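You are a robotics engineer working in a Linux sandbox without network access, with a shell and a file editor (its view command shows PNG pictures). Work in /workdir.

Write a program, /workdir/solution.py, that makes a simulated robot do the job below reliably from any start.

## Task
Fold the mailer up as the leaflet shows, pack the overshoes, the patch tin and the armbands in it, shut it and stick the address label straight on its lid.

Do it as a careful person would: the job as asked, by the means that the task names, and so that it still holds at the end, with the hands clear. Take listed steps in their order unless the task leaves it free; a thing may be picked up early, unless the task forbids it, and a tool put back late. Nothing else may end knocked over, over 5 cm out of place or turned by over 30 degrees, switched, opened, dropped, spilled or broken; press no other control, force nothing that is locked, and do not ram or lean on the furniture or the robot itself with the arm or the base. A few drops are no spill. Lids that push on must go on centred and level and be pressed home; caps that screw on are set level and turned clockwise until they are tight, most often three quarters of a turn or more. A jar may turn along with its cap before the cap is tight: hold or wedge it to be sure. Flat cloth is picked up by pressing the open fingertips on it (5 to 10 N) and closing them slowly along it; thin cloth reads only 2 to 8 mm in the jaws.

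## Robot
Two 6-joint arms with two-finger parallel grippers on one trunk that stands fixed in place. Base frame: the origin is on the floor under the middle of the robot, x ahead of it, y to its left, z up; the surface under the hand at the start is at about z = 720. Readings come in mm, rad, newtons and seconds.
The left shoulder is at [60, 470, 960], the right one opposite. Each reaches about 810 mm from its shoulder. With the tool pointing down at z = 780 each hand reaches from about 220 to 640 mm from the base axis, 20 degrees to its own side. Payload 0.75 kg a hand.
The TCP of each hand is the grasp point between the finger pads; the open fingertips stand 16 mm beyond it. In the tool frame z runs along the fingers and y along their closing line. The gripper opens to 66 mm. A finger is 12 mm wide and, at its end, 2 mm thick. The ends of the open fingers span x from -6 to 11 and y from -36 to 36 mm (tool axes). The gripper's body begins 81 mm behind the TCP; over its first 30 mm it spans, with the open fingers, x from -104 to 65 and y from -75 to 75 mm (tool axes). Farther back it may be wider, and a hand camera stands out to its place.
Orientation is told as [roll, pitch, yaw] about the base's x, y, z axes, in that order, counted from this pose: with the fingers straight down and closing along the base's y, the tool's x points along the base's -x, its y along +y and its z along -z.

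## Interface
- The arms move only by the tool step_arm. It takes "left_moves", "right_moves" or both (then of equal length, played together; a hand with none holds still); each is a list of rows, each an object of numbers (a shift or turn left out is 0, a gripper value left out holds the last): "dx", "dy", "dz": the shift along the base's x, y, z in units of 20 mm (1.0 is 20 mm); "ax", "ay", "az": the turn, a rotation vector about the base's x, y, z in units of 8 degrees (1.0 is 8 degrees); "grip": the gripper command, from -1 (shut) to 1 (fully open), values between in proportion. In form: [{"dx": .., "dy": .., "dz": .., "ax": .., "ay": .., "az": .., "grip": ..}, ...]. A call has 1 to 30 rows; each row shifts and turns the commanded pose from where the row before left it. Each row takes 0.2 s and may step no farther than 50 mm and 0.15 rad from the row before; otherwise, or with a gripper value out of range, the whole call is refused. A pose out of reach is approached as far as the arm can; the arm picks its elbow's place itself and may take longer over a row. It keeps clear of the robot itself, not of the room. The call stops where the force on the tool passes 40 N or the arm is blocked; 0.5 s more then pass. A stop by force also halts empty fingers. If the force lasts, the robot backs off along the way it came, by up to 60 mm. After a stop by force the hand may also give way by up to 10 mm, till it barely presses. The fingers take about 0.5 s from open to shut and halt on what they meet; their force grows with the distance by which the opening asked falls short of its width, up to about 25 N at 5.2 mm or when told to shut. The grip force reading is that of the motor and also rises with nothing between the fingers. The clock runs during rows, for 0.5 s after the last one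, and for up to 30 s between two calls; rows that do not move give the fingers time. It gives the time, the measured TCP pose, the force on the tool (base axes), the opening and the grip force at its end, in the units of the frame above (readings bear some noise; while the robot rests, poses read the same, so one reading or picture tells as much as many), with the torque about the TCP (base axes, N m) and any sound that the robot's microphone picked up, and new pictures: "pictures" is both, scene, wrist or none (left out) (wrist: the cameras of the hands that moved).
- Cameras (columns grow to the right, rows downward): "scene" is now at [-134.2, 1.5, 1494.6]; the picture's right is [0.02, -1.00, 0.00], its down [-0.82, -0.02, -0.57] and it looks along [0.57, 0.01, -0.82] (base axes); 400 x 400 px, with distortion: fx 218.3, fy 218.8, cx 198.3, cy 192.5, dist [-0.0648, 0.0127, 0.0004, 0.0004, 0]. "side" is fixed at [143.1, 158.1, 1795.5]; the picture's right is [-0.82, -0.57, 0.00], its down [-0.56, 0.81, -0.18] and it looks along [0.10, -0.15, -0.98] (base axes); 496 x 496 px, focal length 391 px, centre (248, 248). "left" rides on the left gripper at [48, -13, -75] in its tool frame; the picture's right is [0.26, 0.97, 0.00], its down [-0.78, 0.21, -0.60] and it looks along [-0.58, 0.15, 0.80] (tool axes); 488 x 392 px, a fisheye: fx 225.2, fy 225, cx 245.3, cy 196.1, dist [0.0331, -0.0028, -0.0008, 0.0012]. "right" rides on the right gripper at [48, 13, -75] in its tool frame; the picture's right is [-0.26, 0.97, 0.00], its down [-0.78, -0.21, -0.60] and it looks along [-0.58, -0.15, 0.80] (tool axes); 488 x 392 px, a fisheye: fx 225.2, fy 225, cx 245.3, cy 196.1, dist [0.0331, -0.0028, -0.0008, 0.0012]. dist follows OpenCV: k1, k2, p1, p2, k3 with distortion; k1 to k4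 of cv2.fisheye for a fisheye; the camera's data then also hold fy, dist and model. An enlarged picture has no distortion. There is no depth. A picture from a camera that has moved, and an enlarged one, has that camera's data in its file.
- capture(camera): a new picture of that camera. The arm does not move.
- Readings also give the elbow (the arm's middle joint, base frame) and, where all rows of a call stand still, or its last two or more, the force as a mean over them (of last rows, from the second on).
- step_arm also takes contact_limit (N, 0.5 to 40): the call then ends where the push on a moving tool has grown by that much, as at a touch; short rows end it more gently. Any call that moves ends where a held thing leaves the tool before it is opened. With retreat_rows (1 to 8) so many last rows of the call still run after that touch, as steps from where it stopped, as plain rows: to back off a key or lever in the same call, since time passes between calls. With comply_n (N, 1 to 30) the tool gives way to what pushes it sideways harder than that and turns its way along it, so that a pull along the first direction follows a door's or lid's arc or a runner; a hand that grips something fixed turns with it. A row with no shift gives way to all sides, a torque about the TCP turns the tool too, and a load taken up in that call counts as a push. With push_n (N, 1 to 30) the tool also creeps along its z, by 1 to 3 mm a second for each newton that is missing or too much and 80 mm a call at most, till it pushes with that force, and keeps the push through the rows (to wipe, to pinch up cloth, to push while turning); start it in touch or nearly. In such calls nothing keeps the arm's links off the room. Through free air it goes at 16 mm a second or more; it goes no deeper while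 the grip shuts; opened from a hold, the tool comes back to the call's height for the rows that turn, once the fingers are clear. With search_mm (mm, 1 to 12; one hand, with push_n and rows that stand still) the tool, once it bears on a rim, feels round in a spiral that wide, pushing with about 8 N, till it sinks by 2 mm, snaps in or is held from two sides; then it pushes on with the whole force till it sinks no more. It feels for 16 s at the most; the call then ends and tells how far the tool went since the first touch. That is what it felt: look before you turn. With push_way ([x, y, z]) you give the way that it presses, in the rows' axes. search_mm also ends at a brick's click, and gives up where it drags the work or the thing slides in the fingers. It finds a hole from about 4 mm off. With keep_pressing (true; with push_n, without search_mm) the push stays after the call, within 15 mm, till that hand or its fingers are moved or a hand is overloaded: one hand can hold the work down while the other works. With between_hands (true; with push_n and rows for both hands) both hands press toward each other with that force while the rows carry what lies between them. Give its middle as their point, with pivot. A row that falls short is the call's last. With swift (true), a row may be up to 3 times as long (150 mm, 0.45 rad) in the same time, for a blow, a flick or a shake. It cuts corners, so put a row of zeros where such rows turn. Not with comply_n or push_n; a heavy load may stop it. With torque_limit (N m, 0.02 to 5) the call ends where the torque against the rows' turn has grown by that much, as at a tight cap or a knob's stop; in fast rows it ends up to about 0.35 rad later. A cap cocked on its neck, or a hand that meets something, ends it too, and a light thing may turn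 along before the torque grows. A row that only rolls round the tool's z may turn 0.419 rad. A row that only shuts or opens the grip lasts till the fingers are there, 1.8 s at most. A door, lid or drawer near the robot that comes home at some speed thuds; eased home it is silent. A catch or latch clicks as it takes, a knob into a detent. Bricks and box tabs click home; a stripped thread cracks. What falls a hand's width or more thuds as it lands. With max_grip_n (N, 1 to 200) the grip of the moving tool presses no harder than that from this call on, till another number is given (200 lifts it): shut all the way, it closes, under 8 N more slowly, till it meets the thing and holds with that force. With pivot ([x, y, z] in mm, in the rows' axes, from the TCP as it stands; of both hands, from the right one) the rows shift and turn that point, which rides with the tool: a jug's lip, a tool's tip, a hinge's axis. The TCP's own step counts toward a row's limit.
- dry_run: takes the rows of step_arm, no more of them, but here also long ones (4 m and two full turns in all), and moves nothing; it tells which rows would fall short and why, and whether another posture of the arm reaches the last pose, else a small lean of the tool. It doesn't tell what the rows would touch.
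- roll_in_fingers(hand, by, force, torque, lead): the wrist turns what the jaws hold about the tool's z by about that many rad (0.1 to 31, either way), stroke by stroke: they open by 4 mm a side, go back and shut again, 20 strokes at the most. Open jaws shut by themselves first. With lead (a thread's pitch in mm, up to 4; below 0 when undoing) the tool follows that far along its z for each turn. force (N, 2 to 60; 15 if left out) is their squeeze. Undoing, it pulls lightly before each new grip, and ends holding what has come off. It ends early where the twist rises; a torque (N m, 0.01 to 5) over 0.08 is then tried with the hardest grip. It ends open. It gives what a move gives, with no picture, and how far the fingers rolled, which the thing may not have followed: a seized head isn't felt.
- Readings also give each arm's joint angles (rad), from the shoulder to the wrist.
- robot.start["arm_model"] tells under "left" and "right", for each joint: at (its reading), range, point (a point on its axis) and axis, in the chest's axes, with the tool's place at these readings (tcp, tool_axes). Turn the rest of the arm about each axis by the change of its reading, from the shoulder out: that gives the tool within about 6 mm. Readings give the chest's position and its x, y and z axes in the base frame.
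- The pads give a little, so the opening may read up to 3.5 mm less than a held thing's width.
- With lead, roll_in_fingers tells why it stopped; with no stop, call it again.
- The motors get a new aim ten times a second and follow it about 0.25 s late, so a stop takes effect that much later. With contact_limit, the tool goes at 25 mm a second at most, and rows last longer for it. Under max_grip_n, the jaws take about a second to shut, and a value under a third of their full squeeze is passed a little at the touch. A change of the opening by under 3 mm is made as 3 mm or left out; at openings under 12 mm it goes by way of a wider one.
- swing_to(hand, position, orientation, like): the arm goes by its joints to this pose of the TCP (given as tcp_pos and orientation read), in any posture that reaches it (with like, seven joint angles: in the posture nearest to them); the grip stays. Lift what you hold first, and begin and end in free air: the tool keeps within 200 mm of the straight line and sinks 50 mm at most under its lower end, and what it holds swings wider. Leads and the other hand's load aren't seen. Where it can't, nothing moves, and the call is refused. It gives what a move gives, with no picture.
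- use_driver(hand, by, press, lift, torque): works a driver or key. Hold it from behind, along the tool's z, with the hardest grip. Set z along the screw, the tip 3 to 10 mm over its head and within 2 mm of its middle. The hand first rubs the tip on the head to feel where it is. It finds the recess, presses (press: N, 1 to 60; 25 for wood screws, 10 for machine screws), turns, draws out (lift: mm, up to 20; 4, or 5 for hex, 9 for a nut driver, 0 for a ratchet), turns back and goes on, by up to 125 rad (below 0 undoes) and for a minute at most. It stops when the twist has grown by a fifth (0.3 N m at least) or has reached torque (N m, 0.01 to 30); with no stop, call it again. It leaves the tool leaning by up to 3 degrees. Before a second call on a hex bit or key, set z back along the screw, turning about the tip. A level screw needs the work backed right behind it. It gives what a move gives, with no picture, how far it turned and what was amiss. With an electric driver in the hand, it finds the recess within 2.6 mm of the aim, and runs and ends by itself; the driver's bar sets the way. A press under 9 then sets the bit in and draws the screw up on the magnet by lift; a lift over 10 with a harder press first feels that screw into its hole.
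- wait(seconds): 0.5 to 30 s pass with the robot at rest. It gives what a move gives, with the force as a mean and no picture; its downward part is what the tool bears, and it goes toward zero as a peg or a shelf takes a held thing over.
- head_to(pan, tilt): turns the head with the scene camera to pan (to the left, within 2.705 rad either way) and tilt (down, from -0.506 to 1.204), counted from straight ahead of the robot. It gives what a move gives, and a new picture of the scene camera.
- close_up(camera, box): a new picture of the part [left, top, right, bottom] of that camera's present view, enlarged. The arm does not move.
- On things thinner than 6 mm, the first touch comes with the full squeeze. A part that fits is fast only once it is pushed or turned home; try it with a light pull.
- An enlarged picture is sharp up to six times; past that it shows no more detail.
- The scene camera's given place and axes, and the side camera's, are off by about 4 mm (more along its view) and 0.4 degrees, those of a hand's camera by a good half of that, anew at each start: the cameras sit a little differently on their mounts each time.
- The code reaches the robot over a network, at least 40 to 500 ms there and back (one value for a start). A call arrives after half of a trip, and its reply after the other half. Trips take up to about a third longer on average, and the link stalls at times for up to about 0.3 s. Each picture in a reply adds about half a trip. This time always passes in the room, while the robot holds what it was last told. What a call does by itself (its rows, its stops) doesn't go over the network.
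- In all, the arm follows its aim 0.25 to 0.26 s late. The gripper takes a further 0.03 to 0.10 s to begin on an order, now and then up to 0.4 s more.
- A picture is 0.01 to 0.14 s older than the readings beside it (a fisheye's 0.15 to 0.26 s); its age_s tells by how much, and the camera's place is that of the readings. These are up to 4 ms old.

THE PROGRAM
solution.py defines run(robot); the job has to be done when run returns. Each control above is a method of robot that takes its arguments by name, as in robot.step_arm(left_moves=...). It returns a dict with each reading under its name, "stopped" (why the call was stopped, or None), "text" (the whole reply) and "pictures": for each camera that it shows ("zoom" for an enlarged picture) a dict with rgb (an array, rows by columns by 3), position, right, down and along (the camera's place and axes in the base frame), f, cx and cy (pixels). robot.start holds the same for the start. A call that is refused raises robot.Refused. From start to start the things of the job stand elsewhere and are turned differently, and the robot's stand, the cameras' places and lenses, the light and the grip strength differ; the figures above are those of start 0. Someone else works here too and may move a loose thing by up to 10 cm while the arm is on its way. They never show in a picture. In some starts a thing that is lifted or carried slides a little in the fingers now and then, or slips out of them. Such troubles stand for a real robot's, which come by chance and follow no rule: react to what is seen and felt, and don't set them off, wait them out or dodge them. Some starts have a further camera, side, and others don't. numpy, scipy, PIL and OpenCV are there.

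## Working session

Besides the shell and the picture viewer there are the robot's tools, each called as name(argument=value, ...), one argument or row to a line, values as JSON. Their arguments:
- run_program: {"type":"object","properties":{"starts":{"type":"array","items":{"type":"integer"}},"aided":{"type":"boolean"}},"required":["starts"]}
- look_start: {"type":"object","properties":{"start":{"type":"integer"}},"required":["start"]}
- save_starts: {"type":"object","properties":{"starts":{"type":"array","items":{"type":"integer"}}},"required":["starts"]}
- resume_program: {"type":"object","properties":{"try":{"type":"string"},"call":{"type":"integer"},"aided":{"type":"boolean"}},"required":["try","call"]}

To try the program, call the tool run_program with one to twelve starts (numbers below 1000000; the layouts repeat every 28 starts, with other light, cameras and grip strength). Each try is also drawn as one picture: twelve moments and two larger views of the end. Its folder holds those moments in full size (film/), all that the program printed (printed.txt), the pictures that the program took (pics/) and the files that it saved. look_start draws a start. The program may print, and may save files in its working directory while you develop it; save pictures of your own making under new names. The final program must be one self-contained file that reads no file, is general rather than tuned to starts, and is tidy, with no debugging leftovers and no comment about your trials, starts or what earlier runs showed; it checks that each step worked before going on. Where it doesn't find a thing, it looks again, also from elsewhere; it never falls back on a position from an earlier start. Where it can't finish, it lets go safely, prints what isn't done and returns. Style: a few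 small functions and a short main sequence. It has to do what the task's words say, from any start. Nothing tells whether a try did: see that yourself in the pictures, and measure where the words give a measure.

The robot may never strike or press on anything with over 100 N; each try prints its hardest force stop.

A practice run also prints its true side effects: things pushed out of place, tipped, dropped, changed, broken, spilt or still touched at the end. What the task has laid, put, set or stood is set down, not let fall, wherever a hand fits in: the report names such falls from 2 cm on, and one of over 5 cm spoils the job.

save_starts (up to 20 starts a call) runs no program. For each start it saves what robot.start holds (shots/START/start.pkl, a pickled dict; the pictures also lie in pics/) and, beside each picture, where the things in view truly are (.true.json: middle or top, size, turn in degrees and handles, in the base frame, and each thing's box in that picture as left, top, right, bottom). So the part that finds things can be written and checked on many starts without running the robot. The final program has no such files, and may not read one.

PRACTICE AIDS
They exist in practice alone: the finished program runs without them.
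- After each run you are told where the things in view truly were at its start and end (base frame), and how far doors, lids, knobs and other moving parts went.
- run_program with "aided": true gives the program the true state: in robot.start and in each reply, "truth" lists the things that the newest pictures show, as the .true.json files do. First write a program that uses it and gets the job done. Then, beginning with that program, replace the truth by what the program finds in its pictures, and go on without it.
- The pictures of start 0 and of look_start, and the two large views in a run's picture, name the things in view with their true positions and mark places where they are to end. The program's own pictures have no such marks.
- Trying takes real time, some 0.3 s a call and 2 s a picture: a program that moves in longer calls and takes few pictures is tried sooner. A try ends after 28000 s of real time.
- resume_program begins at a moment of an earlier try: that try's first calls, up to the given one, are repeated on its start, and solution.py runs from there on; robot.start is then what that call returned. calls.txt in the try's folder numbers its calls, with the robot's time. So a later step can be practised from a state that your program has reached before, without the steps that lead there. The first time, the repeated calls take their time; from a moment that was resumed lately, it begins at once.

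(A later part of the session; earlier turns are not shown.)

```bash
cd /workdir && cat src/a_kin.py src/b_ctl.py
```

```text
import cv2
import numpy as np
from scipy.ndimage import map_coordinates
from scipy.optimize import least_squares
from scipy.spatial.transform import Rotation

# ---------------------------------------------------------------- kinematics

SIDE = {"right": 1, "left": -1}
DOWN = np.diag([-1.0, 1.0, -1.0])                       # tool axes with the fingers straight down
FLANGE = np.array([[0, 0, 1], [0, 1, 0], [-1, 0, 0.0]])  # tool axes in the last link's axes
TIP = np.array([3.8, 0.0, 16.0])                        # middle of the fingers' ends, from the TCP
HAND = 199.7                                            # wrist to TCP
LIMITS = np.array([[-3.0, -1.75, 0.7, -2.93, 0.2, -2.93], [3.0, 1.18, 3.05, 2.93, 2.14, 2.93]])
FRICTION = np.radians([0.18, 1.08, 0.56, 0.25, 0.25, 0.2])  # how far each joint trails its command
STIFFNESS = 1000.0 * np.array([130, 280, 440, 120, 150, 30])   # of the joints, N mm per rad
TABLE = 720.0


class Trouble(Exception):
    """A step could not be done."""


class Slipped(Trouble):
    """A move ended because something left the fingers."""


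def vec(*a):
    return np.array(a, float)


def unit(v):
    return v / (np.linalg.norm(v, axis=-1, keepdims=True) + 1e-12)


def rot_x(a):
    c, s = np.cos(a), np.sin(a)
    return np.array([[1, 0, 0], [0, c, -s], [0, s, c]])


def rot_y(a):
    c, s = np.cos(a), np.sin(a)
    return np.array([[c, 0, s], [0, 1, 0], [-s, 0, c]])


def rot_z(a):
    c, s = np.cos(a), np.sin(a)
    return np.array([[c, -s, 0], [s, c, 0], [0, 0, 1]])


def turn(w):
    return cv2.Rodrigues(np.asarray(w, float))[0]


def turn_of(R):
    return Rotation.from_matrix(R).as_rotvec()


def tool(toward=0.0, lean=0.0, yaw=None):
    """Tool axes: fingers down, turned by yaw, then leant so that they point toward an azimuth (degrees)."""
    a = np.radians(toward)
    return turn(np.radians(lean) * vec(np.sin(a), -np.cos(a), 0)) @ rot_z(a if yaw is None else np.radians(yaw)) @ DOWN


def chain(hand, q):
    """TCP, tool axes, and the points and axes of the joints."""
    s = SIDE[hand]
    shoulder = vec(60, -470 * s, 960)
    waist = rot_z(s * q[0])
    elbow = shoulder + waist @ rot_y(q[1]) @ vec(60, 0, 300)
    fore = waist @ rot_y(q[1] + q[2] - np.pi / 2)
    wrist = elbow + 300 * fore[:, 0]
    rolled = fore @ rot_x(s * q[3])
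    last = rolled @ rot_y(q[4]) @ rot_x(s * q[5])
    points = np.array([shoulder, shoulder, elbow, wrist, wrist, wrist])
    axes = np.array([s * waist[:, 2], waist[:, 1], waist[:, 1], s * fore[:, 0], rolled[:, 1], s * last[:, 0]])
    return wrist + HAND * last[:, 0], last @ FLANGE, points, axes


def joints_for(hand, tcp, R, near=None):
    """Joint angles for a TCP pose, with the wrist as in 'near' or else bent forward; None if the arm is too short."""
    s = SIDE[hand]
    last = R @ FLANGE.T
    w = tcp - HAND * last[:, 0] - vec(60, -470 * s, 960)
    a, r, upper, bend = np.arctan2(w[1], w[0]), np.hypot(w[0], w[1]), np.hypot(60, 300), np.arctan2(60, 300)
    d = np.hypot(r, w[2])
    if d > upper + 299:
        return None
    q2 = np.pi / 2 - np.arctan2(w[2], r) - np.arccos((upper**2 + d * d - 300**2) / (2 * upper * d)) - bend
    q3 = np.pi - np.arccos((upper**2 + 300**2 - d * d) / (2 * upper * 300)) + bend
    M = (rot_z(a) @ rot_y(q2 + q3 - np.pi / 2)).T @ last
    both = [vec(s * a, q2, q3, s * np.arctan2(g * M[1, 0], -g * M[2, 0]), g * np.arccos(np.clip(M[0, 0], -1, 1)),
                s * np.arctan2(g * M[0, 1], g * M[0, 2])) for g in (1, -1)]
    return both[0] if near is None else min(both, key=lambda q: np.abs(q - near)[3:].sum())


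# ---------------------------------------------------------------- moving the arms

class Arm:
    """One arm: where its fingertips truly are, and what to command so that they get to a goal."""

    def __init__(self, hand, reply):
        self.hand = hand
        self.set_errors(np.zeros(18))
        self.opening = 66.0
        self.q = np.delete(reply[hand + "_joint angles"], 2)
        self.command = (reply[hand + "_tcp_pos"] + vec(0, 0, 4), DOWN)
        self.drift = np.zeros(6)        # what the joints' commands are off by, learned in free motion
        self.bent = np.zeros(6)         # what they are ahead by in order to exert a force
        self.read(reply)
        self.aim = self.q
        self.goal = self.pose()
        self.sure = True                # whether the commanded pose is known exactly

    def read(self, reply):
        tcp = np.array(reply[self.hand + "_tcp_pos"])
        R = Rotation.from_euler("xyz", reply[self.hand + "_orientation"]).as_matrix() @ DOWN
        told = np.delete(reply[self.hand + "_joint angles"], 2)
        fine = joints_for(self.hand, tcp, R, told)
        self.q = told if fine is None or np.abs(fine - told).max() > 0.02 else fine
        self.gap = reply[self.hand + "_opening"]
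        self.force = np.array(reply[self.hand + "_force"])

    def set_errors(self, errors):
        """Joint offsets, shift and turn of the arm's foot, shift and turn of its camera (mm, degrees)."""
        self.offsets, self.mount = np.radians(errors[:6]), errors[12:]
        self.foot_turn = turn(np.radians(errors[9:12]))
        foot = vec(60, -470 * SIDE[self.hand], 960)
        self.foot_shift = errors[6:9] + foot - self.foot_turn @ foot

    def pose(self, q=None):
        """True place of the fingertips and true tool axes."""
        tcp, R = chain(self.hand, (self.q if q is None else q) + self.offsets)[:2]
        return self.foot_turn @ (tcp + R @ TIP) + self.foot_shift, self.foot_turn @ R

    def solve(self, p, R, near=None):
        """Joint readings that put the fingertips here, leant a little where the joints ask for it; None if out of reach."""
        back = self.foot_turn.T
        q = joints_for(self.hand, back @ (p - R @ TIP - self.foot_shift), back @ R)
        if q is not None:
            q = q - self.offsets
            if np.all((q > LIMITS[0]) & (q < LIMITS[1])) and (near is None or np.abs(q - near).max() < 1.5):
                return q
        if near is None:
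            out = unit((p - vec(60, -470 * SIDE[self.hand], 0)) * [1, 1, 0])
            near = q if q is not None else self.solve(p - 40 * out, R)

        def misfit(q):
            at, axes = self.pose(q)
            return np.r_[at - p, 10 * turn_of(axes @ R.T), 0.3 * (q - near)]

        if near is not None:
            fit = least_squares(misfit, np.clip(near, LIMITS[0] + 1e-3, LIMITS[1] - 1e-3), bounds=LIMITS, x_scale=0.1, max_nfev=25)
            if np.linalg.norm(fit.fun[:3]) < 1 and np.linalg.norm(fit.fun[3:6]) < 5:
                return fit.x

    def joints(self, pose, near=None):
        q = self.solve(*pose[:2], near)
        if q is None:
            raise Trouble(f"the {self.hand} hand cannot reach {pose[0].round()}")
        return q

    def slack(self):
        """By how much each joint's command leads the joint."""
        told = joints_for(self.hand, *self.command, self.q)
        return np.zeros(6) if told is None else told - self.q - self.drift - self.bent

    def commands(self, path):
        """Command poses for a path of joint angles and fingertip forces: each joint is led by its friction and its load."""
        lead, before, out = np.clip(self.slack(), -FRICTION, FRICTION), self.q + self.bent, []
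        for q, force in path:
            tcp, _, points, axes = chain(self.hand, q)
            give = np.cross(axes, tcp - points) / STIFFNESS[:, None]
            self.bent = give @ force
            bias = 5 * (give[:, :2] @ force[:2]) * [1, 0, 1, 1, 1, 1] + [0, force[2] < -1, 0, 0, 0, 0]
            lead = np.clip(lead + 12 * (q + self.bent - before) + bias, -FRICTION, FRICTION)
            before = q + self.bent
            out.append(chain(self.hand, before + lead + self.drift)[:2])
        self.lead, self.aim = lead, path[-1][0]
        return out

    def learn(self):
        """After a free motion: put what is left of the error down to the commands."""
        slack = self.slack()
        sliding = np.abs(self.lead) > 0.99 * FRICTION
        extra = np.where(sliding, slack - self.lead, slack - np.clip(slack, -FRICTION, FRICTION))
        self.drift += 0.8 * np.clip(extra, -0.03, 0.03)


def load(pose):
    """The force that a pose is to be held with; a pose is a place, tool axes and perhaps a force."""
    return pose[2] if len(pose) > 2 else np.zeros(3)


def between(a, b, t):
    return a[0] + t * (b[0] - a[0]), turn(t * turn_of(b[1] @ a[1].T)) @ a[1], load(a) + t * (load(b) - load(a))


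def apart(a, b):
    return np.linalg.norm(np.r_[b[0] - a[0], 1.3 * (load(b) - load(a))]), np.linalg.norm(turn_of(b[1] @ a[1].T))


class Rig:
    """The robot, moved by true fingertip poses."""

    def __init__(self, robot):
        self.robot = robot
        self.arms = {hand: Arm(hand, robot.start) for hand in SIDE}
        self.clicks = 0

    def call(self, name, **args):
        reply = getattr(self.robot, name)(**args)
        self.clicks += sum(line.count("click") for line in reply["text"].splitlines() if line.startswith("heard"))
        if "left_tcp_pos" in reply:
            for arm in self.arms.values():
                arm.read(reply)
        return reply

    def play(self, paths, jaws={}):
        """Send joint paths of equal length, one row for each point; jaws gives openings to reach on the way."""
        poses = {hand: self.arms[hand].commands(path) for hand, path in paths.items()}
        rows = {hand: [] for hand in paths}
        at = {hand: self.arms[hand].command for hand in paths}
        count = len(next(iter(poses.values())))
        for k in range(count):
            for hand, mm in jaws.items():
                self.arms[hand].opening += (mm - self.arms[hand].opening) / (count - k)
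            gaps = [apart(at[hand], poses[hand][k]) for hand in paths]
            parts = int(max(max(d / 48, a / 0.145) for d, a in gaps)) + 1
            for hand in paths:
                shift, spin = poses[hand][k][0] - at[hand][0], turn_of(poses[hand][k][1] @ at[hand][1].T)
                values = np.r_[shift / 20 / parts, np.degrees(spin) / 8 / parts, self.arms[hand].opening / 33 - 1]
                rows[hand] += [dict(zip(("dx", "dy", "dz", "ax", "ay", "az", "grip"), values.tolist()))] * parts
                at[hand] = poses[hand][k]
        for k in range(0, len(next(iter(rows.values()))), 30):
            reply = self.call("step_arm", **{hand + "_moves": r[k:k + 30] for hand, r in rows.items()})
            if reply["stopped"] or "out of reach" in reply["text"]:
                for hand in SIDE if reply["stopped"] else paths:
                    arm = self.arms[hand]
                    arm.command, arm.goal, arm.aim = chain(hand, arm.q)[:2], arm.pose(), arm.q
                    arm.drift, arm.bent, arm.sure = np.zeros(6), np.zeros(6), False
                why = str(reply["stopped"] or "out of reach")
                raise (Slipped if "left the tool" in why else Trouble)("the arm was stopped: " + why)
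        for hand in paths:
            self.arms[hand].command = at[hand]
        return reply

    def move(self, step=20.0, free=True, jaws={}, **ways):
        """Move hands along straight lines through fingertip poses; each hand gets equally many."""
        ways = {hand: [self.arms[hand].goal] + (w if isinstance(w, list) else [w]) for hand, w in ways.items()}
        paths = {hand: [] for hand in ways}
        for k in range(1, len(next(iter(ways.values())))):
            gaps = [apart(w[k - 1], w[k]) for w in ways.values()]
            n = int(max(max(d / step, a / min(0.13, step / 100)) for d, a in gaps)) + 1
            t = 0.0
            while t < 0.9999:
                now = {hand: paths[hand][-1][0] if paths[hand] else self.arms[hand].aim for hand in ways}
                for part in (1 / n, 0.5 / n, 0.25 / n):
                    later = min(1.0, t + part)
                    then = {hand: self.arms[hand].joints(between(w[k - 1], w[k], later), now[hand]) for hand, w in ways.items()}
                    if max(np.abs(then[hand] - now[hand]).max() for hand in ways) < 0.2:
                        break
                t = later
                for hand, w in ways.items():
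                    paths[hand].append((then[hand], between(w[k - 1], w[k], t)[2]))
        reply = self.play(paths, jaws)
        for hand, w in ways.items():
            self.arms[hand].goal = w[-1]
            if free is True or (free and hand in free):
                self.arms[hand].learn()
        return reply

    def work(self, step=8.0, jaws={}, **ways):
        """Move hands that are in touch with card, which may come and go between their fingers."""
        ends = {hand: arm.goal for hand, arm in self.arms.items()}
        ends.update({hand: w[-1] if isinstance(w, list) else w for hand, w in ways.items()})
        for _ in range(4):
            try:
                return self.move(step, False, jaws, **ways)
            except Slipped:
                ways = ends

    def pin_command(self, hand):
        """A stop leaves the commanded pose known only roughly; give it anew."""
        arm = self.arms[hand]
        if not arm.sure:
            tcp, R = chain(hand, arm.q)[:2]
            self.call("swing_to", hand=hand, position=(tcp + [0, 0, 4]).tolist(),
                      orientation=Rotation.from_matrix(R @ DOWN).as_euler("xyz").tolist(), like=np.insert(arm.q, 2, 0).tolist())
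            arm.command, arm.drift, arm.sure = (tcp + [0, 0, 4], R), np.zeros(6), True

    def swing(self, **goals):
        """Move hands through free air by their joints, with the wrist in its usual posture."""
        for hand in goals:
            self.pin_command(hand)
        ends = {hand: self.arms[hand].joints(goal) for hand, goal in goals.items()}
        n = int(max(np.max(np.abs(q - self.arms[hand].q) / [0.07, 0.07, 0.08, 0.13, 0.13, 0.13])
                    for hand, q in ends.items())) + 1
        self.play({hand: [(q, np.zeros(3)) for q in np.linspace(self.arms[hand].q, end, n + 1)[1:]] for hand, end in ends.items()})
        for hand, goal in goals.items():
            self.arms[hand].goal = goal
            self.arms[hand].learn()

    def miss(self, hand):
        return self.arms[hand].pose()[0] - self.arms[hand].goal[0]

    def settle(self, *hands, within=1.0, tries=4):
        """Correct free hands until they are at their goals."""
        for _ in range(tries):
            off = [hand for hand in hands if np.linalg.norm(self.miss(hand)) > within]
            if not off:
                return
            self.move(**{hand: self.arms[hand].goal for hand in off})

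    def grip(self, force=200, **openings):
        """Set the jaws' opening in mm and their greatest force, with the arms at rest."""
        for hand, mm in openings.items():
            self.arms[hand].opening = float(np.clip(mm, 0, 66))
        return self.call("step_arm", **{hand + "_moves": [{"grip": self.arms[hand].opening / 33 - 1}] * 2
                                        for hand in openings}, max_grip_n=force)
```

```bash
cd /workdir && cat src/d_box.py src/g_pack.py src/h_lid.py
```

```text
# ---------------------------------------------------------------- the mailer's panels

MID = 1.5       # height of the card's middle above the table


def both_halves(half):
    return half + [(-u, v) for u, v in half[::-1]]


def make_panels():
    """Each panel: its parent, a point on its crease, the crease's axis, and its outline as it lies flat."""
    panels = {
        "base": (None, (0, 0), (1, 0), both_halves([(93.3, -54), (93.3, 54)])),
        "front": ("base", (0, -54), (-1, 0), both_halves([(5.2, -107.1), (9.1, -111.1), (11.2, -116.7), (90, -116.7), (90, -54)])),
        "back": ("base", (0, 54), (1, 0), both_halves([(90, 54), (90, 117)])),
        "lid": ("back", (0, 117), (1, 0), both_halves([(82.3, 117), (82.3, 221.5)])),
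        "flap": ("lid", (0, 221.5), (1, 0), both_halves([(77.2, 221.5), (77.1, 256.7), (75.6, 263.9), (71.7, 270.1), (64, 276), (55.8, 277.8)]))}
    ear = [(90, 57), (135.5, 57), (139.3, 61.1), (139.3, 98.7), (114.8, 113), (90, 114.7)]
    sides = {
        "front ear": ("front", 90, [(u, -v) for u, v in ear]),
        "back ear": ("back", 90, ear),
        "wing": ("lid", 82.3, [(82.3, 119), (90.5, 120.6), (99.4, 124.3), (108, 130), (118.2, 139.8), (127.6, 151.5), (135.6, 164),
                               (135.5, 195.5), (82.3, 214.7)]),
        "outer": ("base", 93.3, [(93.3, -55.4), (156.6, -55.4), (156.6, 55.4), (93.3, 55.4)]),
        "top": ("outer", 156.6, [(156.6, -51.2), (163.2, -51), (163.2, 51), (156.6, 51.2)]),
        "inner": ("top", 163.2, [(163.2, -51), (223.5, -48), (223.5, 48), (163.2, 51)])}
    for hand, s in SIDE.items():
        for name, (parent, u, outline) in sides.items():
            panels[f"{hand} {name}"] = (parent if parent in panels else f"{hand} {parent}", (s * u, 0), (0, -s),
                                        [(s * a, b) for a, b in outline])
    return panels


PANELS = make_panels()


def panel_poses(place, angles):
    """For each panel, the frame that takes its flat coordinates (w = 0 on the card's middle) into the room."""
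    poses = {"base": (place[0] + place[1] @ vec(0, 0, MID), place[1])}
    for name, (parent, point, axis, _) in PANELS.items():
        if parent:
            p, R = poses[parent]
            fold = turn(np.radians(angles.get(name, 0.0)) * vec(*axis, 0))
            poses[name] = p + R @ (vec(*point, 0) - fold @ vec(*point, 0)), R @ fold
    return poses


MIRROR = np.diag([1.0, -1.0, 1.0])
OTHER = {"left": "right", "right": "left"}


def spot(rig, hand, point, aim, finger=0, opening=None):
    """Fingertip pose at a point of the mailer, told as for the right hand and mirrored for the left.

    aim is as for tool(), with the lid's direction as azimuth 0; finger (1 or -1) puts that finger's inner edge there."""
    s, (at, B) = SIDE[hand], place_of(*rig.blank)
    R = aim if np.ndim(aim) == 2 else tool(*aim)
    R = rot_z(np.radians(rig.blank[2] + 90)) @ (R if s == 1 else MIRROR @ R @ MIRROR)
    opening = rig.arms[hand].opening if opening is None else opening
    return at + B @ (vec(*point) * [s, 1, 1]) - R[:, 1] * s * finger * opening / 2, R


def arc(radius, angle, behind=0.0):
    """Distance from a crease and height of a point on a panel that has been raised by an angle."""
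    a = np.radians(angle)
    return radius * np.cos(a) + behind * np.sin(a), MID + radius * np.sin(a) - behind * np.cos(a)


def on_panel(name, angles, u, v, w=0.0):
    """Point of a right-hand panel in the mailer's frame, and the panel's turn in the axes of an aim."""
    p, R = panel_poses(place_of(0, 0, 0, 0), angles)[name]
    return p + R @ vec(u, v, w), rot_z(-np.pi / 2) @ R @ rot_z(np.pi / 2)


def shifted(pose, by):
    return pose[0] + by, pose[1]


def pushing(pose, force):
    return pose[0], pose[1], force


def pressing(pose, newtons):
    return pushing(pose, vec(0, 0, -newtons))


def touching(rig, hand, u, v, aim):
    """Pose of shut fingertips that rest on the flat card."""
    p, R = spot(rig, hand, (u, v, 3), aim)
    return p + [0, 0, 5 * abs(R[2, 0]) + 2.5 * abs(R[2, 1])], R


def press(rig, newtons, **poses):
    """Come down on these poses from above and press."""
    rig.move(**{hand: [shifted(pose, vec(0, 0, z)) for z in (22, 5)] for hand, pose in poses.items()})
    rig.move(step=6, free=False, **{hand: [pressing(pose, 2), pressing(pose, newtons)] for hand, pose in poses.items()})


def backed(pose, mm):
    return shifted(pose, -mm * pose[1][:, 2])


def leave(rig, hand, back=0.0, up=0.0):
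    """Draw a hand back along its fingers and upward, and take it aside."""
    rig.move(step=15, **{hand: shifted(backed(rig.arms[hand].pose(), back), vec(0, 0, up))})
    rig.swing(**{hand: spot(rig, hand, (265, -40, 200), (0, 0, 60))})


def hold(rig, hand, u, v, aim, newtons=12.0):
    """Press the card to the table with shut fingertips."""
    pose = touching(rig, hand, u, v, aim)
    rig.grip(**{hand: 0})
    rig.swing(**{hand: shifted(backed(pose, 50), vec(0, 0, 70))})
    press(rig, newtons, **{hand: pose})


def room(rig, place, outline, things=None):
    """How far an outline at a place stays from things, each told as x, y, yaw, length and width."""
    at, B = place_of(*place)
    points = outline @ B[:2, :2].T + at[:2]
    gaps = []
    for x, y, yaw, length, width in things or rig.obstacles.values():
        off = np.abs((points - [x, y]) @ rot_z(np.radians(yaw))[:2, :2]) - [length / 2, width / 2]
        gaps.append((np.linalg.norm(np.maximum(off, 0), axis=1) + np.minimum(off.max(1), 0)).min())
    return min(gaps)


def best_place(rig, wish, reach, outline, turns=6):
    """The place near a wished one that leaves an outline most room."""
    def worth(place):
        off = np.abs(place - wish)
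        return min(room(rig, place, outline), 25) - off @ [0.15, 0.04, 0.4] - 0.15 * max(0, off[1] - 70)
    return max((wish + [x, y, yaw] for x in range(reach[0], reach[1] + 1, 8) for y in range(-160, 200, 4)
                for yaw in range(-turns, turns + 1, 3)), key=worth)


def firm_point(rig, hand):
    """A point of the flat blank on a hand's own side, well away from its cuts."""
    def depth(point):
        return min(14, max(cv2.pointPolygonTest(np.float32(panel[3]), tuple(point), True) for panel in PANELS.values()))
    B = place_of(*rig.blank)[1]
    return max(((B.T @ vec(x, -y * SIDE[hand], 0))[:2] for y in (105, 115, 90, 125, 80) for x in (75, 85, 95, 65)), key=depth)


def drag(rig, goal, points, outline):
    """Slide the mailer to a place with the shut fingertips of both hands, set on these points of it."""
    def tips(place):
        at, B = place_of(*place)
        return {hand: (at + B @ vec(*points[hand], 3), tool(0, 0, -90 * s)) for hand, s in SIDE.items()}

    def route(by):
        return np.vstack([np.linspace(rig.blank, by, 5)[1:], np.linspace(by, goal, 5)[1:]])

    middle = (rig.blank + goal) / 2
    turns = (rig.blank[2], middle[2], goal[2])
    by = max((vec(middle[0] + x, middle[1] + y, yaw) for x in (-30, -15, 0, 15, 30) for y in range(-45, 46, 15) for yaw in turns),
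             key=lambda by: np.mean([min(room(rig, place, outline), 15) for place in route(by)]) - 0.01 * np.abs(by - middle).sum())
    note('route', goal, [round(room(rig, place, outline)) for place in route(by)])
    rig.grip(left=0, right=0)
    start = tips(rig.blank)
    rig.swing(**{hand: shifted(pose, vec(0, 0, 100)) for hand, pose in start.items()})
    press(rig, 5, **start)
    first = {hand: rig.arms[hand].pose()[0] - start[hand][0] for hand in SIDE}
    way = [tips(place) for place in route(by)]
    rig.move(step=8, free=False, **{hand: [pressing(w[hand], 5) for w in way] for hand in SIDE})
    for _ in range(2):
        lag = {hand: (way[-1][hand][0] + first[hand] - rig.arms[hand].pose()[0]) * [1, 1, 0] for hand in SIDE}
        if max(np.linalg.norm(d) for d in lag.values()) > 3:
            rig.move(step=5, free=False, **{hand: pressing(shifted(rig.arms[hand].goal, lag[hand]), 5) for hand in SIDE})
    rig.move(step=10, **{hand: [shifted(rig.arms[hand].pose(), vec(0, 0, z)) for z in (3, 100)] for hand in SIDE})
    rig.blank = np.array(goal, float)


def lift(rig, hand, height=40.0):
    """Raise a hand straight up from where it is."""
    rig.move(step=10, **{hand: shifted(rig.arms[hand].pose(), vec(0, 0, height))})


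def pry(rig, name, v, upto):
    """Raise a flat wing or ear of the left half by pushing on its edge, while the right hand holds the card."""
    crease, edge = PANELS[name][3][0][0], min(u for u, _ in PANELS[name][3])
    arm = rig.arms["left"]

    def at(d, z):
        return spot(rig, "left", (d - crease, v, z), (90, 12, 0), -1)

    for force in (6.5, 7.5, 8.5, 9):
        radius = crease - edge
        push = force * unit((rig.arms["right"].pose()[0] - at(radius, 0)[0]) * [1, 1, 0])
        rig.move(left=[at(radius + 7, 30), at(radius + 7, 6)])
        unloaded, start = arm.gap, at(radius - 1, 0)
        rig.move(step=3, free=False, left=[pressing(at(radius + 7, 0), 1.2), pressing(start, 1.2),
                                           pushing(start, push - [0, 0, 1.2]), pushing(start, push)])
        for radius in np.arange(radius - 1, radius - 9, -1.5):
            if arm.gap - unloaded > 1.1:
                break
            rig.move(free=False, left=pushing(at(radius - 1.5, 0), push))
        note('push', where(rig, 'left', -1), round(arm.gap - unloaded, 1), radius)
        rig.move(step=2, free=False, left=[pushing(at(*arc(radius, angle, 1.5)), push) for angle in (5, 10)])
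        rig.move(step=4, free=False, left=[pushing(at(*arc(radius, angle, 2)), 0.7 * push) for angle in np.linspace(16, upto, 4)])
        rep(rig,'pried','left',-1)
        rig.move(step=8, left=[at(*arc(radius + 10, angle)) for angle in (upto - 8, 25)] + [at(radius + 25, 50)])
        look(rig)
        if rig.angles[name] > 11:
            return
    raise Trouble(f"the {name} does not come up")
# ---------------------------------------------------------------- the goods

GOODS = {"overshoes": (85, 48, 17), "patch tin": (48, 48, 16), "armbands": (60, 36, 16)}
BOARD = TABLE + 9
DECK = (82, 0, 0, 200, 1400)


def over_good(place, azimuth, z):
    """Pose of a hand whose jaws close across an azimuth, leant as the standing lid asks for."""
    return vec(*place[:2], z), tool(azimuth, 11, azimuth + 180)


def best_azimuth(rig, name, place):
    """The way round a thing that leaves the left hand and its wrist most room."""
    at, B = place_of(*rig.blank)
    tall = [DECK, rig.obstacles["leaflet"], (*(at + 55 * B[:, 1])[:2], rig.blank[2], 272, 30)]
    outline = vec((-140, 24), (-140, -24), (-45, 76), (-45, -76), (0, 76), (0, -76), (45, 24), (45, -24))

    def worth(azimuth):
        p, R = over_good(place, azimuth, BOARD + 4)
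        q = joints_for("left", p - R @ TIP, R)
        if q is None:
            return -999
        return min(40, 150 * np.minimum(q - LIMITS[0], LIMITS[1] - q).min(), room(rig, (*place[:2], azimuth), outline, tall)) - 3 * q[5]
    return max(place[2] + np.arange(0, 360, 30 if name == "patch tin" else 180), key=worth)


def pack(rig, name, floor):
    """Lay a thing in the middle of the mailer, on what lies there at this height."""
    width = GOODS[name][1]
    place = find_good(rig, name)
    azimuth = best_azimuth(rig, name, place)
    rig.grip(left=66)
    rig.swing(left=over_good(place, azimuth, BOARD + 110))
    rig.move(left=over_good(place, azimuth, BOARD + 35))
    rig.settle("left", within=2)
    rig.move(step=8, left=over_good(place, azimuth, BOARD + 4))
    rig.grip(left=0)
    note('grasp', azimuth, rig.miss('left'), rig.arms['left'].gap, rig.arms['left'].drift * 100)
    rig.move(step=10, left=over_good(place, azimuth, BOARD + 110))

    def inside(u, v, z):
        return spot(rig, "left", (u, v, z), (0, 11, 180))

    rig.swing(left=inside(260, -30, 125))
    look(rig)
    rig.move(step=15, left=[inside(150, -30, 110), inside(0, -20, 95), inside(0, 0, 70)])
    rig.settle("left", within=2)
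    rig.move(step=10, left=inside(0, 0, floor + 16))
    rig.work(step=4, left=pressing(inside(0, 0, floor + 4), 3))
    rep(rig,'laid','left')
    rig.work(left=rig.arms["left"].pose())
    rig.grip(left=width + 12)
    rig.move(step=12, left=[inside(0, -4, floor + 25), inside(0, -20, 90), inside(150, -30, 110), inside(260, -30, 125)])
# ---------------------------------------------------------------- flap, wings and lid

def on_side_wall(rig, hand, back=0.0):
    return backed(spot(rig, hand, (89.5, -25, 48), (0, 45, 0)), back)


def take_side_wall(rig, hand):
    """Hold the mailer by a side wall, with the hand leant away from the lid."""
    rig.grip(**{hand: 36})
    rig.swing(**{hand: shifted(on_side_wall(rig, hand, 70), vec(0, 0, 30))})
    rig.move(step=12, **{hand: [on_side_wall(rig, hand, 55), on_side_wall(rig, hand)]})
    rig.grip(**{hand: 0})
    rig.work(**{hand: pressing(on_side_wall(rig, hand), 4)})
    rep(rig,'side taken',hand)


def free_side_wall(rig, hand):
    rig.work(**{hand: rig.arms[hand].pose()})
    rig.grip(**{hand: 36})
    leave(rig, hand, 70, 20)


def crease_flap(rig, hand):
    """Take the tuck flap from the side and bend it far over."""
    def at(angle, u=60):
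        p, R = on_panel("flap", {"back": 90, "lid": rig.angles.get("lid", 0), "flap": angle}, u, 221.5 + 35)
        return spot(rig, hand, p, R @ rot_z(np.radians(np.interp(angle, (0, 90), (15, 5)))) @ tool(90, 90, 180))

    rig.grip(**{hand: 44})
    rig.swing(**{hand: at(0, 170)})
    rig.move(step=12, **{hand: at(0)})
    rig.grip(**{hand: 0})
    rep(rig,'flap taken',hand)
    rig.work(**{hand: [at(angle) for angle in range(20, 141, 20)]})
    rig.call("wait", seconds=6)
    rep(rig,'flap bent',hand)
    rig.work(**{hand: [at(angle) for angle in (120, 100, 82)]})
    rig.grip(**{hand: 24})
    rig.move(step=15, **{hand: at(82, 190)})
    rig.angles["flap"] = 80
    leave(rig, hand)
    look(rig)


def fold_wing(rig, hand):
    """Swing a wing round its crease and keep it there for a while."""
    def at(angle, radius=43, up=0):
        p = on_panel("right wing", {"back": 90, "lid": rig.angles.get("lid", 0), "right wing": angle}, 82.3 + radius, 170 + up, -6)[0]
        return spot(rig, hand, p, (np.interp(angle, (0, 160), (88, 68)), 56, np.interp(angle, (0, 160), (75, 58))))

    rig.grip(**{hand: 0})
    rig.swing(**{hand: at(-18, 105, 30)})
    rig.move(step=15, **{hand: at(-30, 48)})
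    rig.work(**{hand: [at(angle) for angle in (0, 35, 70, 105, 135, 160)]})
    rig.call("wait", seconds=5)
    rep(rig,'wing',hand)
    rig.move(step=12, **{hand: [at(135), at(105), at(65), at(25, 100, 30)]})
    rig.angles[f"{hand} wing"] = 90
    leave(rig, hand)
    look(rig)


def astride(rig, lid, flap, tilt, opening, above=0.0):
    """Pose of the right hand with one fingertip on the lid and one on the flap, so that the two stand at these angles."""
    def way(degrees):
        return vec(0, np.sin(np.radians(degrees)), -np.cos(np.radians(degrees)))

    ridge = on_panel("lid", {"back": 90, "lid": lid}, 0, 221.5)[0] - 2.8 * way(lid + flap / 2 - 90)
    rear, front = np.tan(np.radians([lid - tilt, lid + flap - 180 - tilt]))
    depth = opening / (rear - front)
    return spot(rig, "right", ridge + (depth - above) * way(tilt) + depth * (rear + front) / 2 * way(tilt + 90), (0, tilt, -90))


def shut_lid(rig):
    """Bring the lid down with its flap bent inward, while the left hand stands behind the mailer."""
    def on_lid(lid, tilt):
        return spot(rig, "right", on_panel("lid", {"back": 90, "lid": lid}, 0, 188, -1.5)[0], (0, tilt, -90), 1, 66)

    stop = spot(rig, "left", (15, 60, 25), (120, 45, 90))
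    rig.grip(left=0, right=52)
    rig.swing(left=backed(stop, 150), right=astride(rig, 0, 90, 0, 52, 60))
    rig.move(step=12, left=[backed(stop, 30), stop])
    rig.move(right=shifted(astride(rig, 0, 100, 0, 40, 15), vec(4, 0, 0)))
    rig.work(step=5, right=shifted(astride(rig, 0, 108, 0, 40), vec(4, 0, 0)))
    for lid, tilt in ((10, 2), (25, 7), (40, 14), (52, 21), (61, 26), (68, 30)):
        rig.work(step=5, jaws={"right": 38}, right=pushing(astride(rig, lid, 116, tilt, 38), 4 * rig.arms["right"].goal[1][:, 2]))
        rep(rig,lid,'right',1)
    rig.work(step=5, jaws={"right": 66}, right=pressing(on_lid(71, 10), 3))
    rep(rig,'opened','right',1)
    rig.work(step=5, right=[pressing(on_lid(80, 10), 4), pressing(on_lid(90, 10), 5), pressing(on_lid(90, 10), 12)])
    rig.call("wait", seconds=5)
    rep(rig,'pressed','right',1)
    lift(rig, "right", 80)
    rep(rig,'free','right',1)
    leave(rig, "left", 120)
    leave(rig, "right")
    look(rig)


def close_mailer(rig):
    take_side_wall(rig, "right")
    look(rig)
    crease_flap(rig, "left")
    fold_wing(rig, "left")
    free_side_wall(rig, "right")
    take_side_wall(rig, "left")
    look(rig)
    fold_wing(rig, "right")
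    free_side_wall(rig, "left")
    look(rig)
    checkpoint(rig,'wings')
    shut_lid(rig)
    checkpoint(rig,'shut')
```

```bash
cd /workdir && cat src/e_fold.py src/f_sides.py
```

```text
# ---------------------------------------------------------------- the front and back wall and their ears

FLAT = rim(CUT, 8.0)[0][:, :2]
NARROW = FLAT[np.abs(FLAT[:, 1]) < 120]


def lay_straight(rig):
    """Turn the flat blank to face the robot, with room for a finger beside its left wing."""
    fingers = [(-185, 165), (-185, 195)]
    goal = best_place(rig, vec(300, 0, -90), (-24, 24), np.vstack([FLAT, fingers]))
    drag(rig, goal, {hand: firm_point(rig, hand) for hand in SIDE}, FLAT)


def on_wing(rig, back, fold, depth=25):
    """Pose of the left fingertips round the lid's left wing."""
    p, R = on_panel("right wing", {"back": back, "right wing": fold}, 82.3 + depth, 178)
    return spot(rig, "left", p, R @ rot_z(np.radians(np.interp(back, *WING_SWIVEL))) @ tool(90, 90, 180))


WING_SWIVEL = ((0, 10, 55), (0, 0, 31))


def raise_back_wall(rig):
    """Pry the lid's left wing up, take it in the jaws and raise the back wall by it."""
    def under(u, z):
        return spot(rig, "left", (u, 178, z), (90, 50, 180), 1)

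    rig.grip(left=60)
    rig.swing(left=spot(rig, "left", (145, 180, 70), (90, 12, 0), -1))
    hold(rig, "right", 30, 180, (70, 33, 70), 14)
    look(rig)
    pry(rig, "left wing", 180, 44)
    rig.move(left=spot(rig, "left", (155, 170, 130), (90, 25, 0), -1))
    rig.swing(left=under(165, 90))
    rig.move(left=[under(152, 15), under(148, 4)])
    rig.work(left=under(104, 3))
    lift(rig, "right")
    hold(rig, "right", 20, -2, (0, 8, -90))
    look(rig)
    rig.work(step=5, jaws={"left": 14}, left=on_wing(rig, 0, 44))
    rig.grip(left=0)
    rig.move(step=10, free=False, left=[on_wing(rig, b, 44 - 0.8 * b) for b in range(10, 81, 10)])
    rig.call("wait", seconds=6)
    rep(rig,'up','left')
    rig.move(step=10, free=False, left=[on_wing(rig, 68, -10), on_wing(rig, 55, 0)])
    rig.angles["back"] = 55
    leave(rig, "right", 20, 80)
    look(rig)


def crease_back_wall(rig):
    """Draw the mailer away from the robot's deck by its wing, and bend the back wall so far over that it will stand upright."""
    arm = rig.arms["left"]
    rig.blank = best_place(rig, vec(385, 0, -90), (0, 0), NARROW)
    goal = rig.blank
    rig.move(step=8, free=False, left=on_wing(rig, 55, 0))
    rep(rig,'carried','left')
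    for a, force in ((70, 1), (85, 3), (100, 4), (115, 3), (130, 3), (140, 4)):
        rig.blank = goal
        rig.move(step=6, free=False, left=[pressing(on_wing(rig, b, min(0, (110 - b) / 3)), force) for b in (a - 7, a)])
        rep(rig,a,'left')
    rig.blank = goal
    last, force = on_wing(rig, 151, -14), 6
    for _ in range(5):
        rig.move(step=4, free=False, left=pressing(last, force))
        rig.call("wait", seconds=1.5)
        force = np.clip(force + 0.7 * rig.miss("left")[2], 0, 14)
        rep(rig,(rig.miss("left"),force),'left')
    rig.blank = goal
    rig.move(step=10, free=False, left=[on_wing(rig, a, min(0, (110 - a) / 3)) for a in (135, 120, 105, 90)])
    rep(rig,'back','left')
    rig.blank = goal
    rig.grip(left=25)
    rig.angles["back"] = 88
    rig.move(left=on_wing(rig, 90, 0, 85))
    leave(rig, "left", 0, 30)
    look(rig)


def lift_front_wall(rig):
    """Pry the left front ear up, take it in the jaws and lift the front wall by it."""
    def at(u, v, z, lean):
        return spot(rig, "left", (u, v, z), (90, lean, 0), -1)

    def ear(front, depth=13):
        p, R = on_panel("right front ear", {"front": front, "right front ear": 54}, 90 + depth, -99)
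        return spot(rig, "left", p, R @ rot_z(np.radians(-0.6 * front)) @ tool(90, 90, 0))

    rig.grip(left=60)
    rig.swing(left=at(147, -80, 80, 12))
    hold(rig, "right", 20, -80, (90, 25, 0), 14)
    look(rig)
    pry(rig, "left front ear", -80, 48)
    rig.move(left=at(152, -88, 14, 40))
    rig.move(left=at(146, -90, 5, 40))
    rig.work(left=at(106, -99, 4, 38))
    lift(rig, "right")
    hold(rig, "right", 32, -20, (80, 32, 175), 14)
    look(rig)
    rig.work(step=5, jaws={"left": 14}, left=ear(0))
    rig.grip(left=0)
    rep(rig,'pinched','left')
    rig.move(step=6, free=False, left=[pressing(ear(a), -4) for a in (12, 24, 36, 48)])
    rig.call("wait", seconds=4)
    rep(rig,'lifted','left')
    rig.move(free=False, left=ear(30))
    rig.grip(left=25)
    rig.angles.update({"front": 22, "left front ear": 25})
    rig.move(left=ear(35, 80))
    look(rig)


def raise_front_wall(rig):
    """Get a finger under the lifted front wall and push it upright."""
    def edge(d, z, opening=None):
        return spot(rig, "left", (44, -54 - d, z), (70, 16, -90), -1, opening)

    rig.grip(left=60)
    rig.swing(left=edge(70, 90))
    rig.move(left=[edge(70, 35), edge(70, 7)])
    rig.work(step=5, left=[edge(57, 8), edge(44, 24), edge(30, 37)])
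    rig.work(step=5, jaws={"left": 40}, left=[edge(14, 45, 53), edge(0, 48, 46), edge(-14, 47, 40)])
    rig.call("wait", seconds=3)
    rep(rig,'up','left',-1)
    rig.move(left=[edge(20, 50), edge(50, 50), edge(50, 90)])
    rig.angles["front"] = 52
    leave(rig, "right", 20, 80)
    look(rig)


# the fingertips' way round an ear: the wall's and the ear's angle, their place on the ear, and their aim
EAR_WAYS = {
    "back": ((84, -45, 44, 38, (104, 34, 95)), (85, 0, 44, 38, (80, 30, 82)), (86, 35, 43, 34, (75, 29, 88)), (85, 70, 42, 30, (70, 37, 79)),
             (80, 105, 41, 28, (69, 48, 62)), (72, 135, 40, 28, (67, 56, 63)), (67, 158, 40, 28, (67, 59, 60))),
    "front": tuple((88, angle, 41, height, (100, 9, 180)) for angle, height in (
        (-30, 38), (0, 34), (35, 30), (70, 28), (105, 28), (135, 28), (152, 28)))}


def on_ear(rig, hand, wall, tilt, angle, radius, height, aim):
    """Pose of the fingertips on the outer face of an ear."""
    name, v = f"right {wall} ear", (54 + height) * (1 if wall == "back" else -1)
    return spot(rig, hand, on_panel(name, {wall: tilt, name: angle}, 90 + radius, v, -6)[0], aim)


def fold_ear(rig, hand, wall):
    """Swing an ear round its crease and keep it there for a while."""
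    way = [on_ear(rig, hand, wall, *w) for w in EAR_WAYS[wall]]
    over = [on_ear(rig, hand, wall, tilt, angle, 58, 66, aim) for tilt, angle, _, _, aim in EAR_WAYS[wall][2::-1]]
    rig.grip(**{hand: 0})
    rig.swing(**{hand: shifted(over[0], vec(0, 0, 50))})
    rig.move(step=15, **{hand: over + way[:1]})
    rig.work(step=8, **{hand: way[1:]})
    rig.call("wait", seconds=5)
    rep(rig,wall+' ear',hand)
    rig.move(step=12, **{hand: way[-2:1:-1] + [shifted(over[0], vec(0, 0, 50))]})
    rig.angles[f"{hand} {wall} ear"] = 90
    look(rig)


def fold_back_ear(rig, hand):
    """Fold a back ear in while the other hand presses the base down and keeps the lid from tipping forward."""
    other = OTHER[hand]
    way = [spot(rig, other, point, (90, 25, -90)) for point in ((60, -52, 140), (32, -40, 55), (25, -27, 20), (25, -15, 12), (25, -15, 5))]
    rig.grip(**{other: 0})
    rig.swing(**{other: way[0]})
    rig.move(step=12, **{other: way[1:4]})
    rig.move(step=6, free=False, **{other: pressing(way[4], 12)})
    look(rig)
    fold_ear(rig, hand, "back")
    leave(rig, hand, 20, 30)
    rig.move(step=10, **{other: way[3]})
    rig.move(**{other: way[2::-1]})
    leave(rig, other)


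def on_front(rig, hand, v=-52.5, z=4.0, opening=3.0):
    """Pose of a hand that straddles the front wall, by the place of its inner fingertip."""
    return spot(rig, hand, (36, v, z), (90, 14, -90), 1, opening)


def take_front_wall(rig, hand):
    """Straddle the front wall and shut the jaws, so that they stand it upright and hold the mailer by it."""
    rig.grip(**{hand: 66})
    rig.swing(**{hand: on_front(rig, hand, -40, 110, 66)})
    rig.move(**{hand: [on_front(rig, hand, -40, 60, 66), on_front(rig, hand, -42, 12, 66)]})
    rig.work(step=5, **{hand: pressing(on_front(rig, hand, -44, 4, 66), 4)})
    rig.work(step=3, jaws={hand: 12}, **{hand: pressing(on_front(rig, hand, -49, 4, 12), 4)})
    rig.grip(**{hand: 0})
    rig.work(step=5, **{hand: pressing(on_front(rig, hand), 10)})
    rig.angles["front"] = 90
    rep(rig,'taken',hand)


def carry(rig, hand, place):
    """Slide the mailer by the front wall that a hand holds."""
    rig.work(**{hand: pressing(on_front(rig, hand), 1)})
    rig.blank = place
    rig.work(**{hand: [pressing(on_front(rig, hand), newtons) for newtons in (1, 10)]})


def let_go(rig, hand, opening=66):
    """Ease a hand's push, open it and draw it out upward."""
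    rig.work(**{hand: rig.arms[hand].pose()})
    rig.grip(**{hand: opening})
    lift(rig, hand, 100)
# ---------------------------------------------------------------- the side walls

def right_back_wall(rig, hand):
    """Push the back wall upright by a wing."""
    def at(angle, u):
        return spot(rig, hand, on_panel("back", {"back": angle}, u, 172, -7)[0], (104, 38, 95))

    rig.grip(**{hand: 0})
    rig.swing(**{hand: shifted(at(58, 175), vec(0, 0, 30))})
    rig.work(step=12, **{hand: [at(58, 108), at(75, 108), at(95, 108)]})
    rep(rig,'upright',hand)
    rig.move(step=12, **{hand: [at(78, 115), shifted(at(70, 175), vec(0, 0, 30))]})
    rig.angles["back"] = 86


def leaning(lean, yaw=180):
    """Aim of a hand that works on a side from outside, with its jaws across the wall."""
    return tool(0, 9, 0) @ DOWN @ tool(90, lean, yaw)


def tipped(rig, pose, degrees):
    """A pose turned with the mailer as its front is raised."""
    at, B = place_of(*rig.blank)
    edge, R = at + 55 * B[:, 1], turn(-np.radians(degrees) * B[:, 0])
    return edge + R @ (pose[0] - edge), R @ pose[1]


def raise_side(rig, hand):
    """Tip the mailer to get a finger under a side, and stand its outer wall up."""
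    inward = place_of(*rig.blank)[1][:, 0] * -SIDE[hand]
    holder, held = OTHER[hand], rig.arms[OTHER[hand]].goal

    def at(u, v, z, lean, push=0, yaw=0):
        return pushing(spot(rig, hand, (u, v, z), leaning(lean, yaw), -1, 60), push * inward)

    rig.grip(**{hand: 60})
    rig.swing(**{hand: at(240, -22, 130, 38)})
    rig.work(**{holder: [tipped(rig, held, angle) for angle in (0, 9, 18, 27)]})
    rep(rig,'tipped',holder)
    rig.move(step=10, **{hand: [at(240, -22, 45, 38), at(226, -22, 20, 38)]})
    rig.work(step=5, **{hand: at(206, -22, 18, 38, 1)})
    rep(rig,'under',hand,-1)
    rig.work(step=5, **{hand: [at(202, -20, 19, 37, 2), at(198, -17, 22, 35, 2), at(194, -14, 25, 32, 2), at(190, -10, 28, 30, 2)],
                        holder: [tipped(rig, held, 17), tipped(rig, held, 8), held[:2], held]})
    rep(rig,'bent',hand,-1)
    rig.work(step=5, **{hand: [at(u, -5, z, lean, 3, yaw) for u, z, lean, yaw in (
        (172, 28, 28, 0), (160, 42, 26, -5), (146, 60, 26, -12), (123, 76, 26, -20), (98, 84, 24, -25), (82, 85, 22, -30), (73, 83, 22, -30))]})
    rig.call("wait", seconds=3)
    rep(rig,'stood',hand,-1)
    rig.move(step=12, **{hand: [at(125, -5, 90, 22, 0, -25), at(190, -5, 135, 15)]})


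def on_side(rig, hand, outer, roll, radius, off, lean, opening):
    """Pose with the inner fingertip at the underside of a side's inner wall."""
    top = min(roll, 85)
    angles = {"right outer": outer, "right top": top, "right inner": roll - top}
    return spot(rig, hand, on_panel("right inner", angles, 163.2 + radius, -8, -off)[0], leaning(lean), -1, opening)


def roll_side(rig, hand):
    """Stand an outer wall up, roll the inner wall over the ears, and pinch the two until the tabs click."""
    def go(opening, *way, step=8):
        rig.work(step=step, jaws={hand: opening}, **{hand: [on_side(rig, hand, *w) for w in way]})
        rep(rig,str(way[-1][:2]),hand,-1)

    start = on_side(rig, hand, 45, 22, 36, 26, 15, 66)
    leave(rig, hand)
    look(rig)
    rig.grip(**{hand: 66})
    rig.swing(**{hand: shifted(start, vec(0, 0, 70))})
    rig.move(**{hand: start})
    go(66, (60, 45, 36, 3, 15, 66), (75, 60, 38, 3, 15, 66))
    go(66, (90, 75, 40, 2, 12, 66))
    go(66, (92, 100, 41, 2, 10, 66))
    go(66, (92, 120, 42, 2, 6, 66))
    go(46, (92, 138, 43, 2, 3, 46), step=4)
    checkpoint(rig,'loose'+hand)

    def at(u, z, opening, lean=0, force=0):
        return pressing(spot(rig, hand, (u, -8, z), leaning(lean), -1, opening), force)

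    clicks = rig.clicks + 2
    for u, z, opening in ((58, 16, 38), (68, 14, 26), (77, 14, 17), (85, 14, 9)):
        rig.work(step=3, jaws={hand: opening}, **{hand: at(u, z, opening, 0, 2 * (opening < 20))})
        rep(rig,opening,hand,-1)
    for lean in (7, 9, 11):
        if rig.clicks >= clicks:
            break
        rig.grip(**{hand: 16})
        rig.work(step=3, **{hand: at(81.5, 16, 16, lean)})
        rig.grip(**{hand: 0})
        rig.work(step=3, **{hand: at(85, 16, 9, -7, 5)})
        rep(rig,'rolled',hand,-1)
    rig.work(step=5, jaws={hand: 30}, **{hand: at(74.5, 18, 30)})
    rig.move(step=10, **{hand: at(74.5, 110, 30)})
    leave(rig, hand)
    look(rig)


def fold_sides(rig):
    take_front_wall(rig, "right")
    look(rig)
    fold_ear(rig, "left", "front")
    checkpoint(rig,'ear')
    raise_side(rig, "left")
    leave(rig, "left")
    right_back_wall(rig, "left")
    roll_side(rig, "left")
    checkpoint(rig,'left')
    second_side(rig)


def second_side(rig):
    outline = np.vstack([np.maximum(NARROW, [-130, -200]), [(330, -60), (330, -10), (280, -35)]])
    carry(rig, "right", best_place(rig, vec(385, 0, -90), (-48, 0), outline, 18))
    look(rig)
    let_go(rig, "right")
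    leave(rig, "right")
    take_front_wall(rig, "left")
    look(rig)
    fold_ear(rig, "right", "front")
    checkpoint(rig,'ear2')
    raise_side(rig, "right")
    roll_side(rig, "right")
    checkpoint(rig,'right')
```

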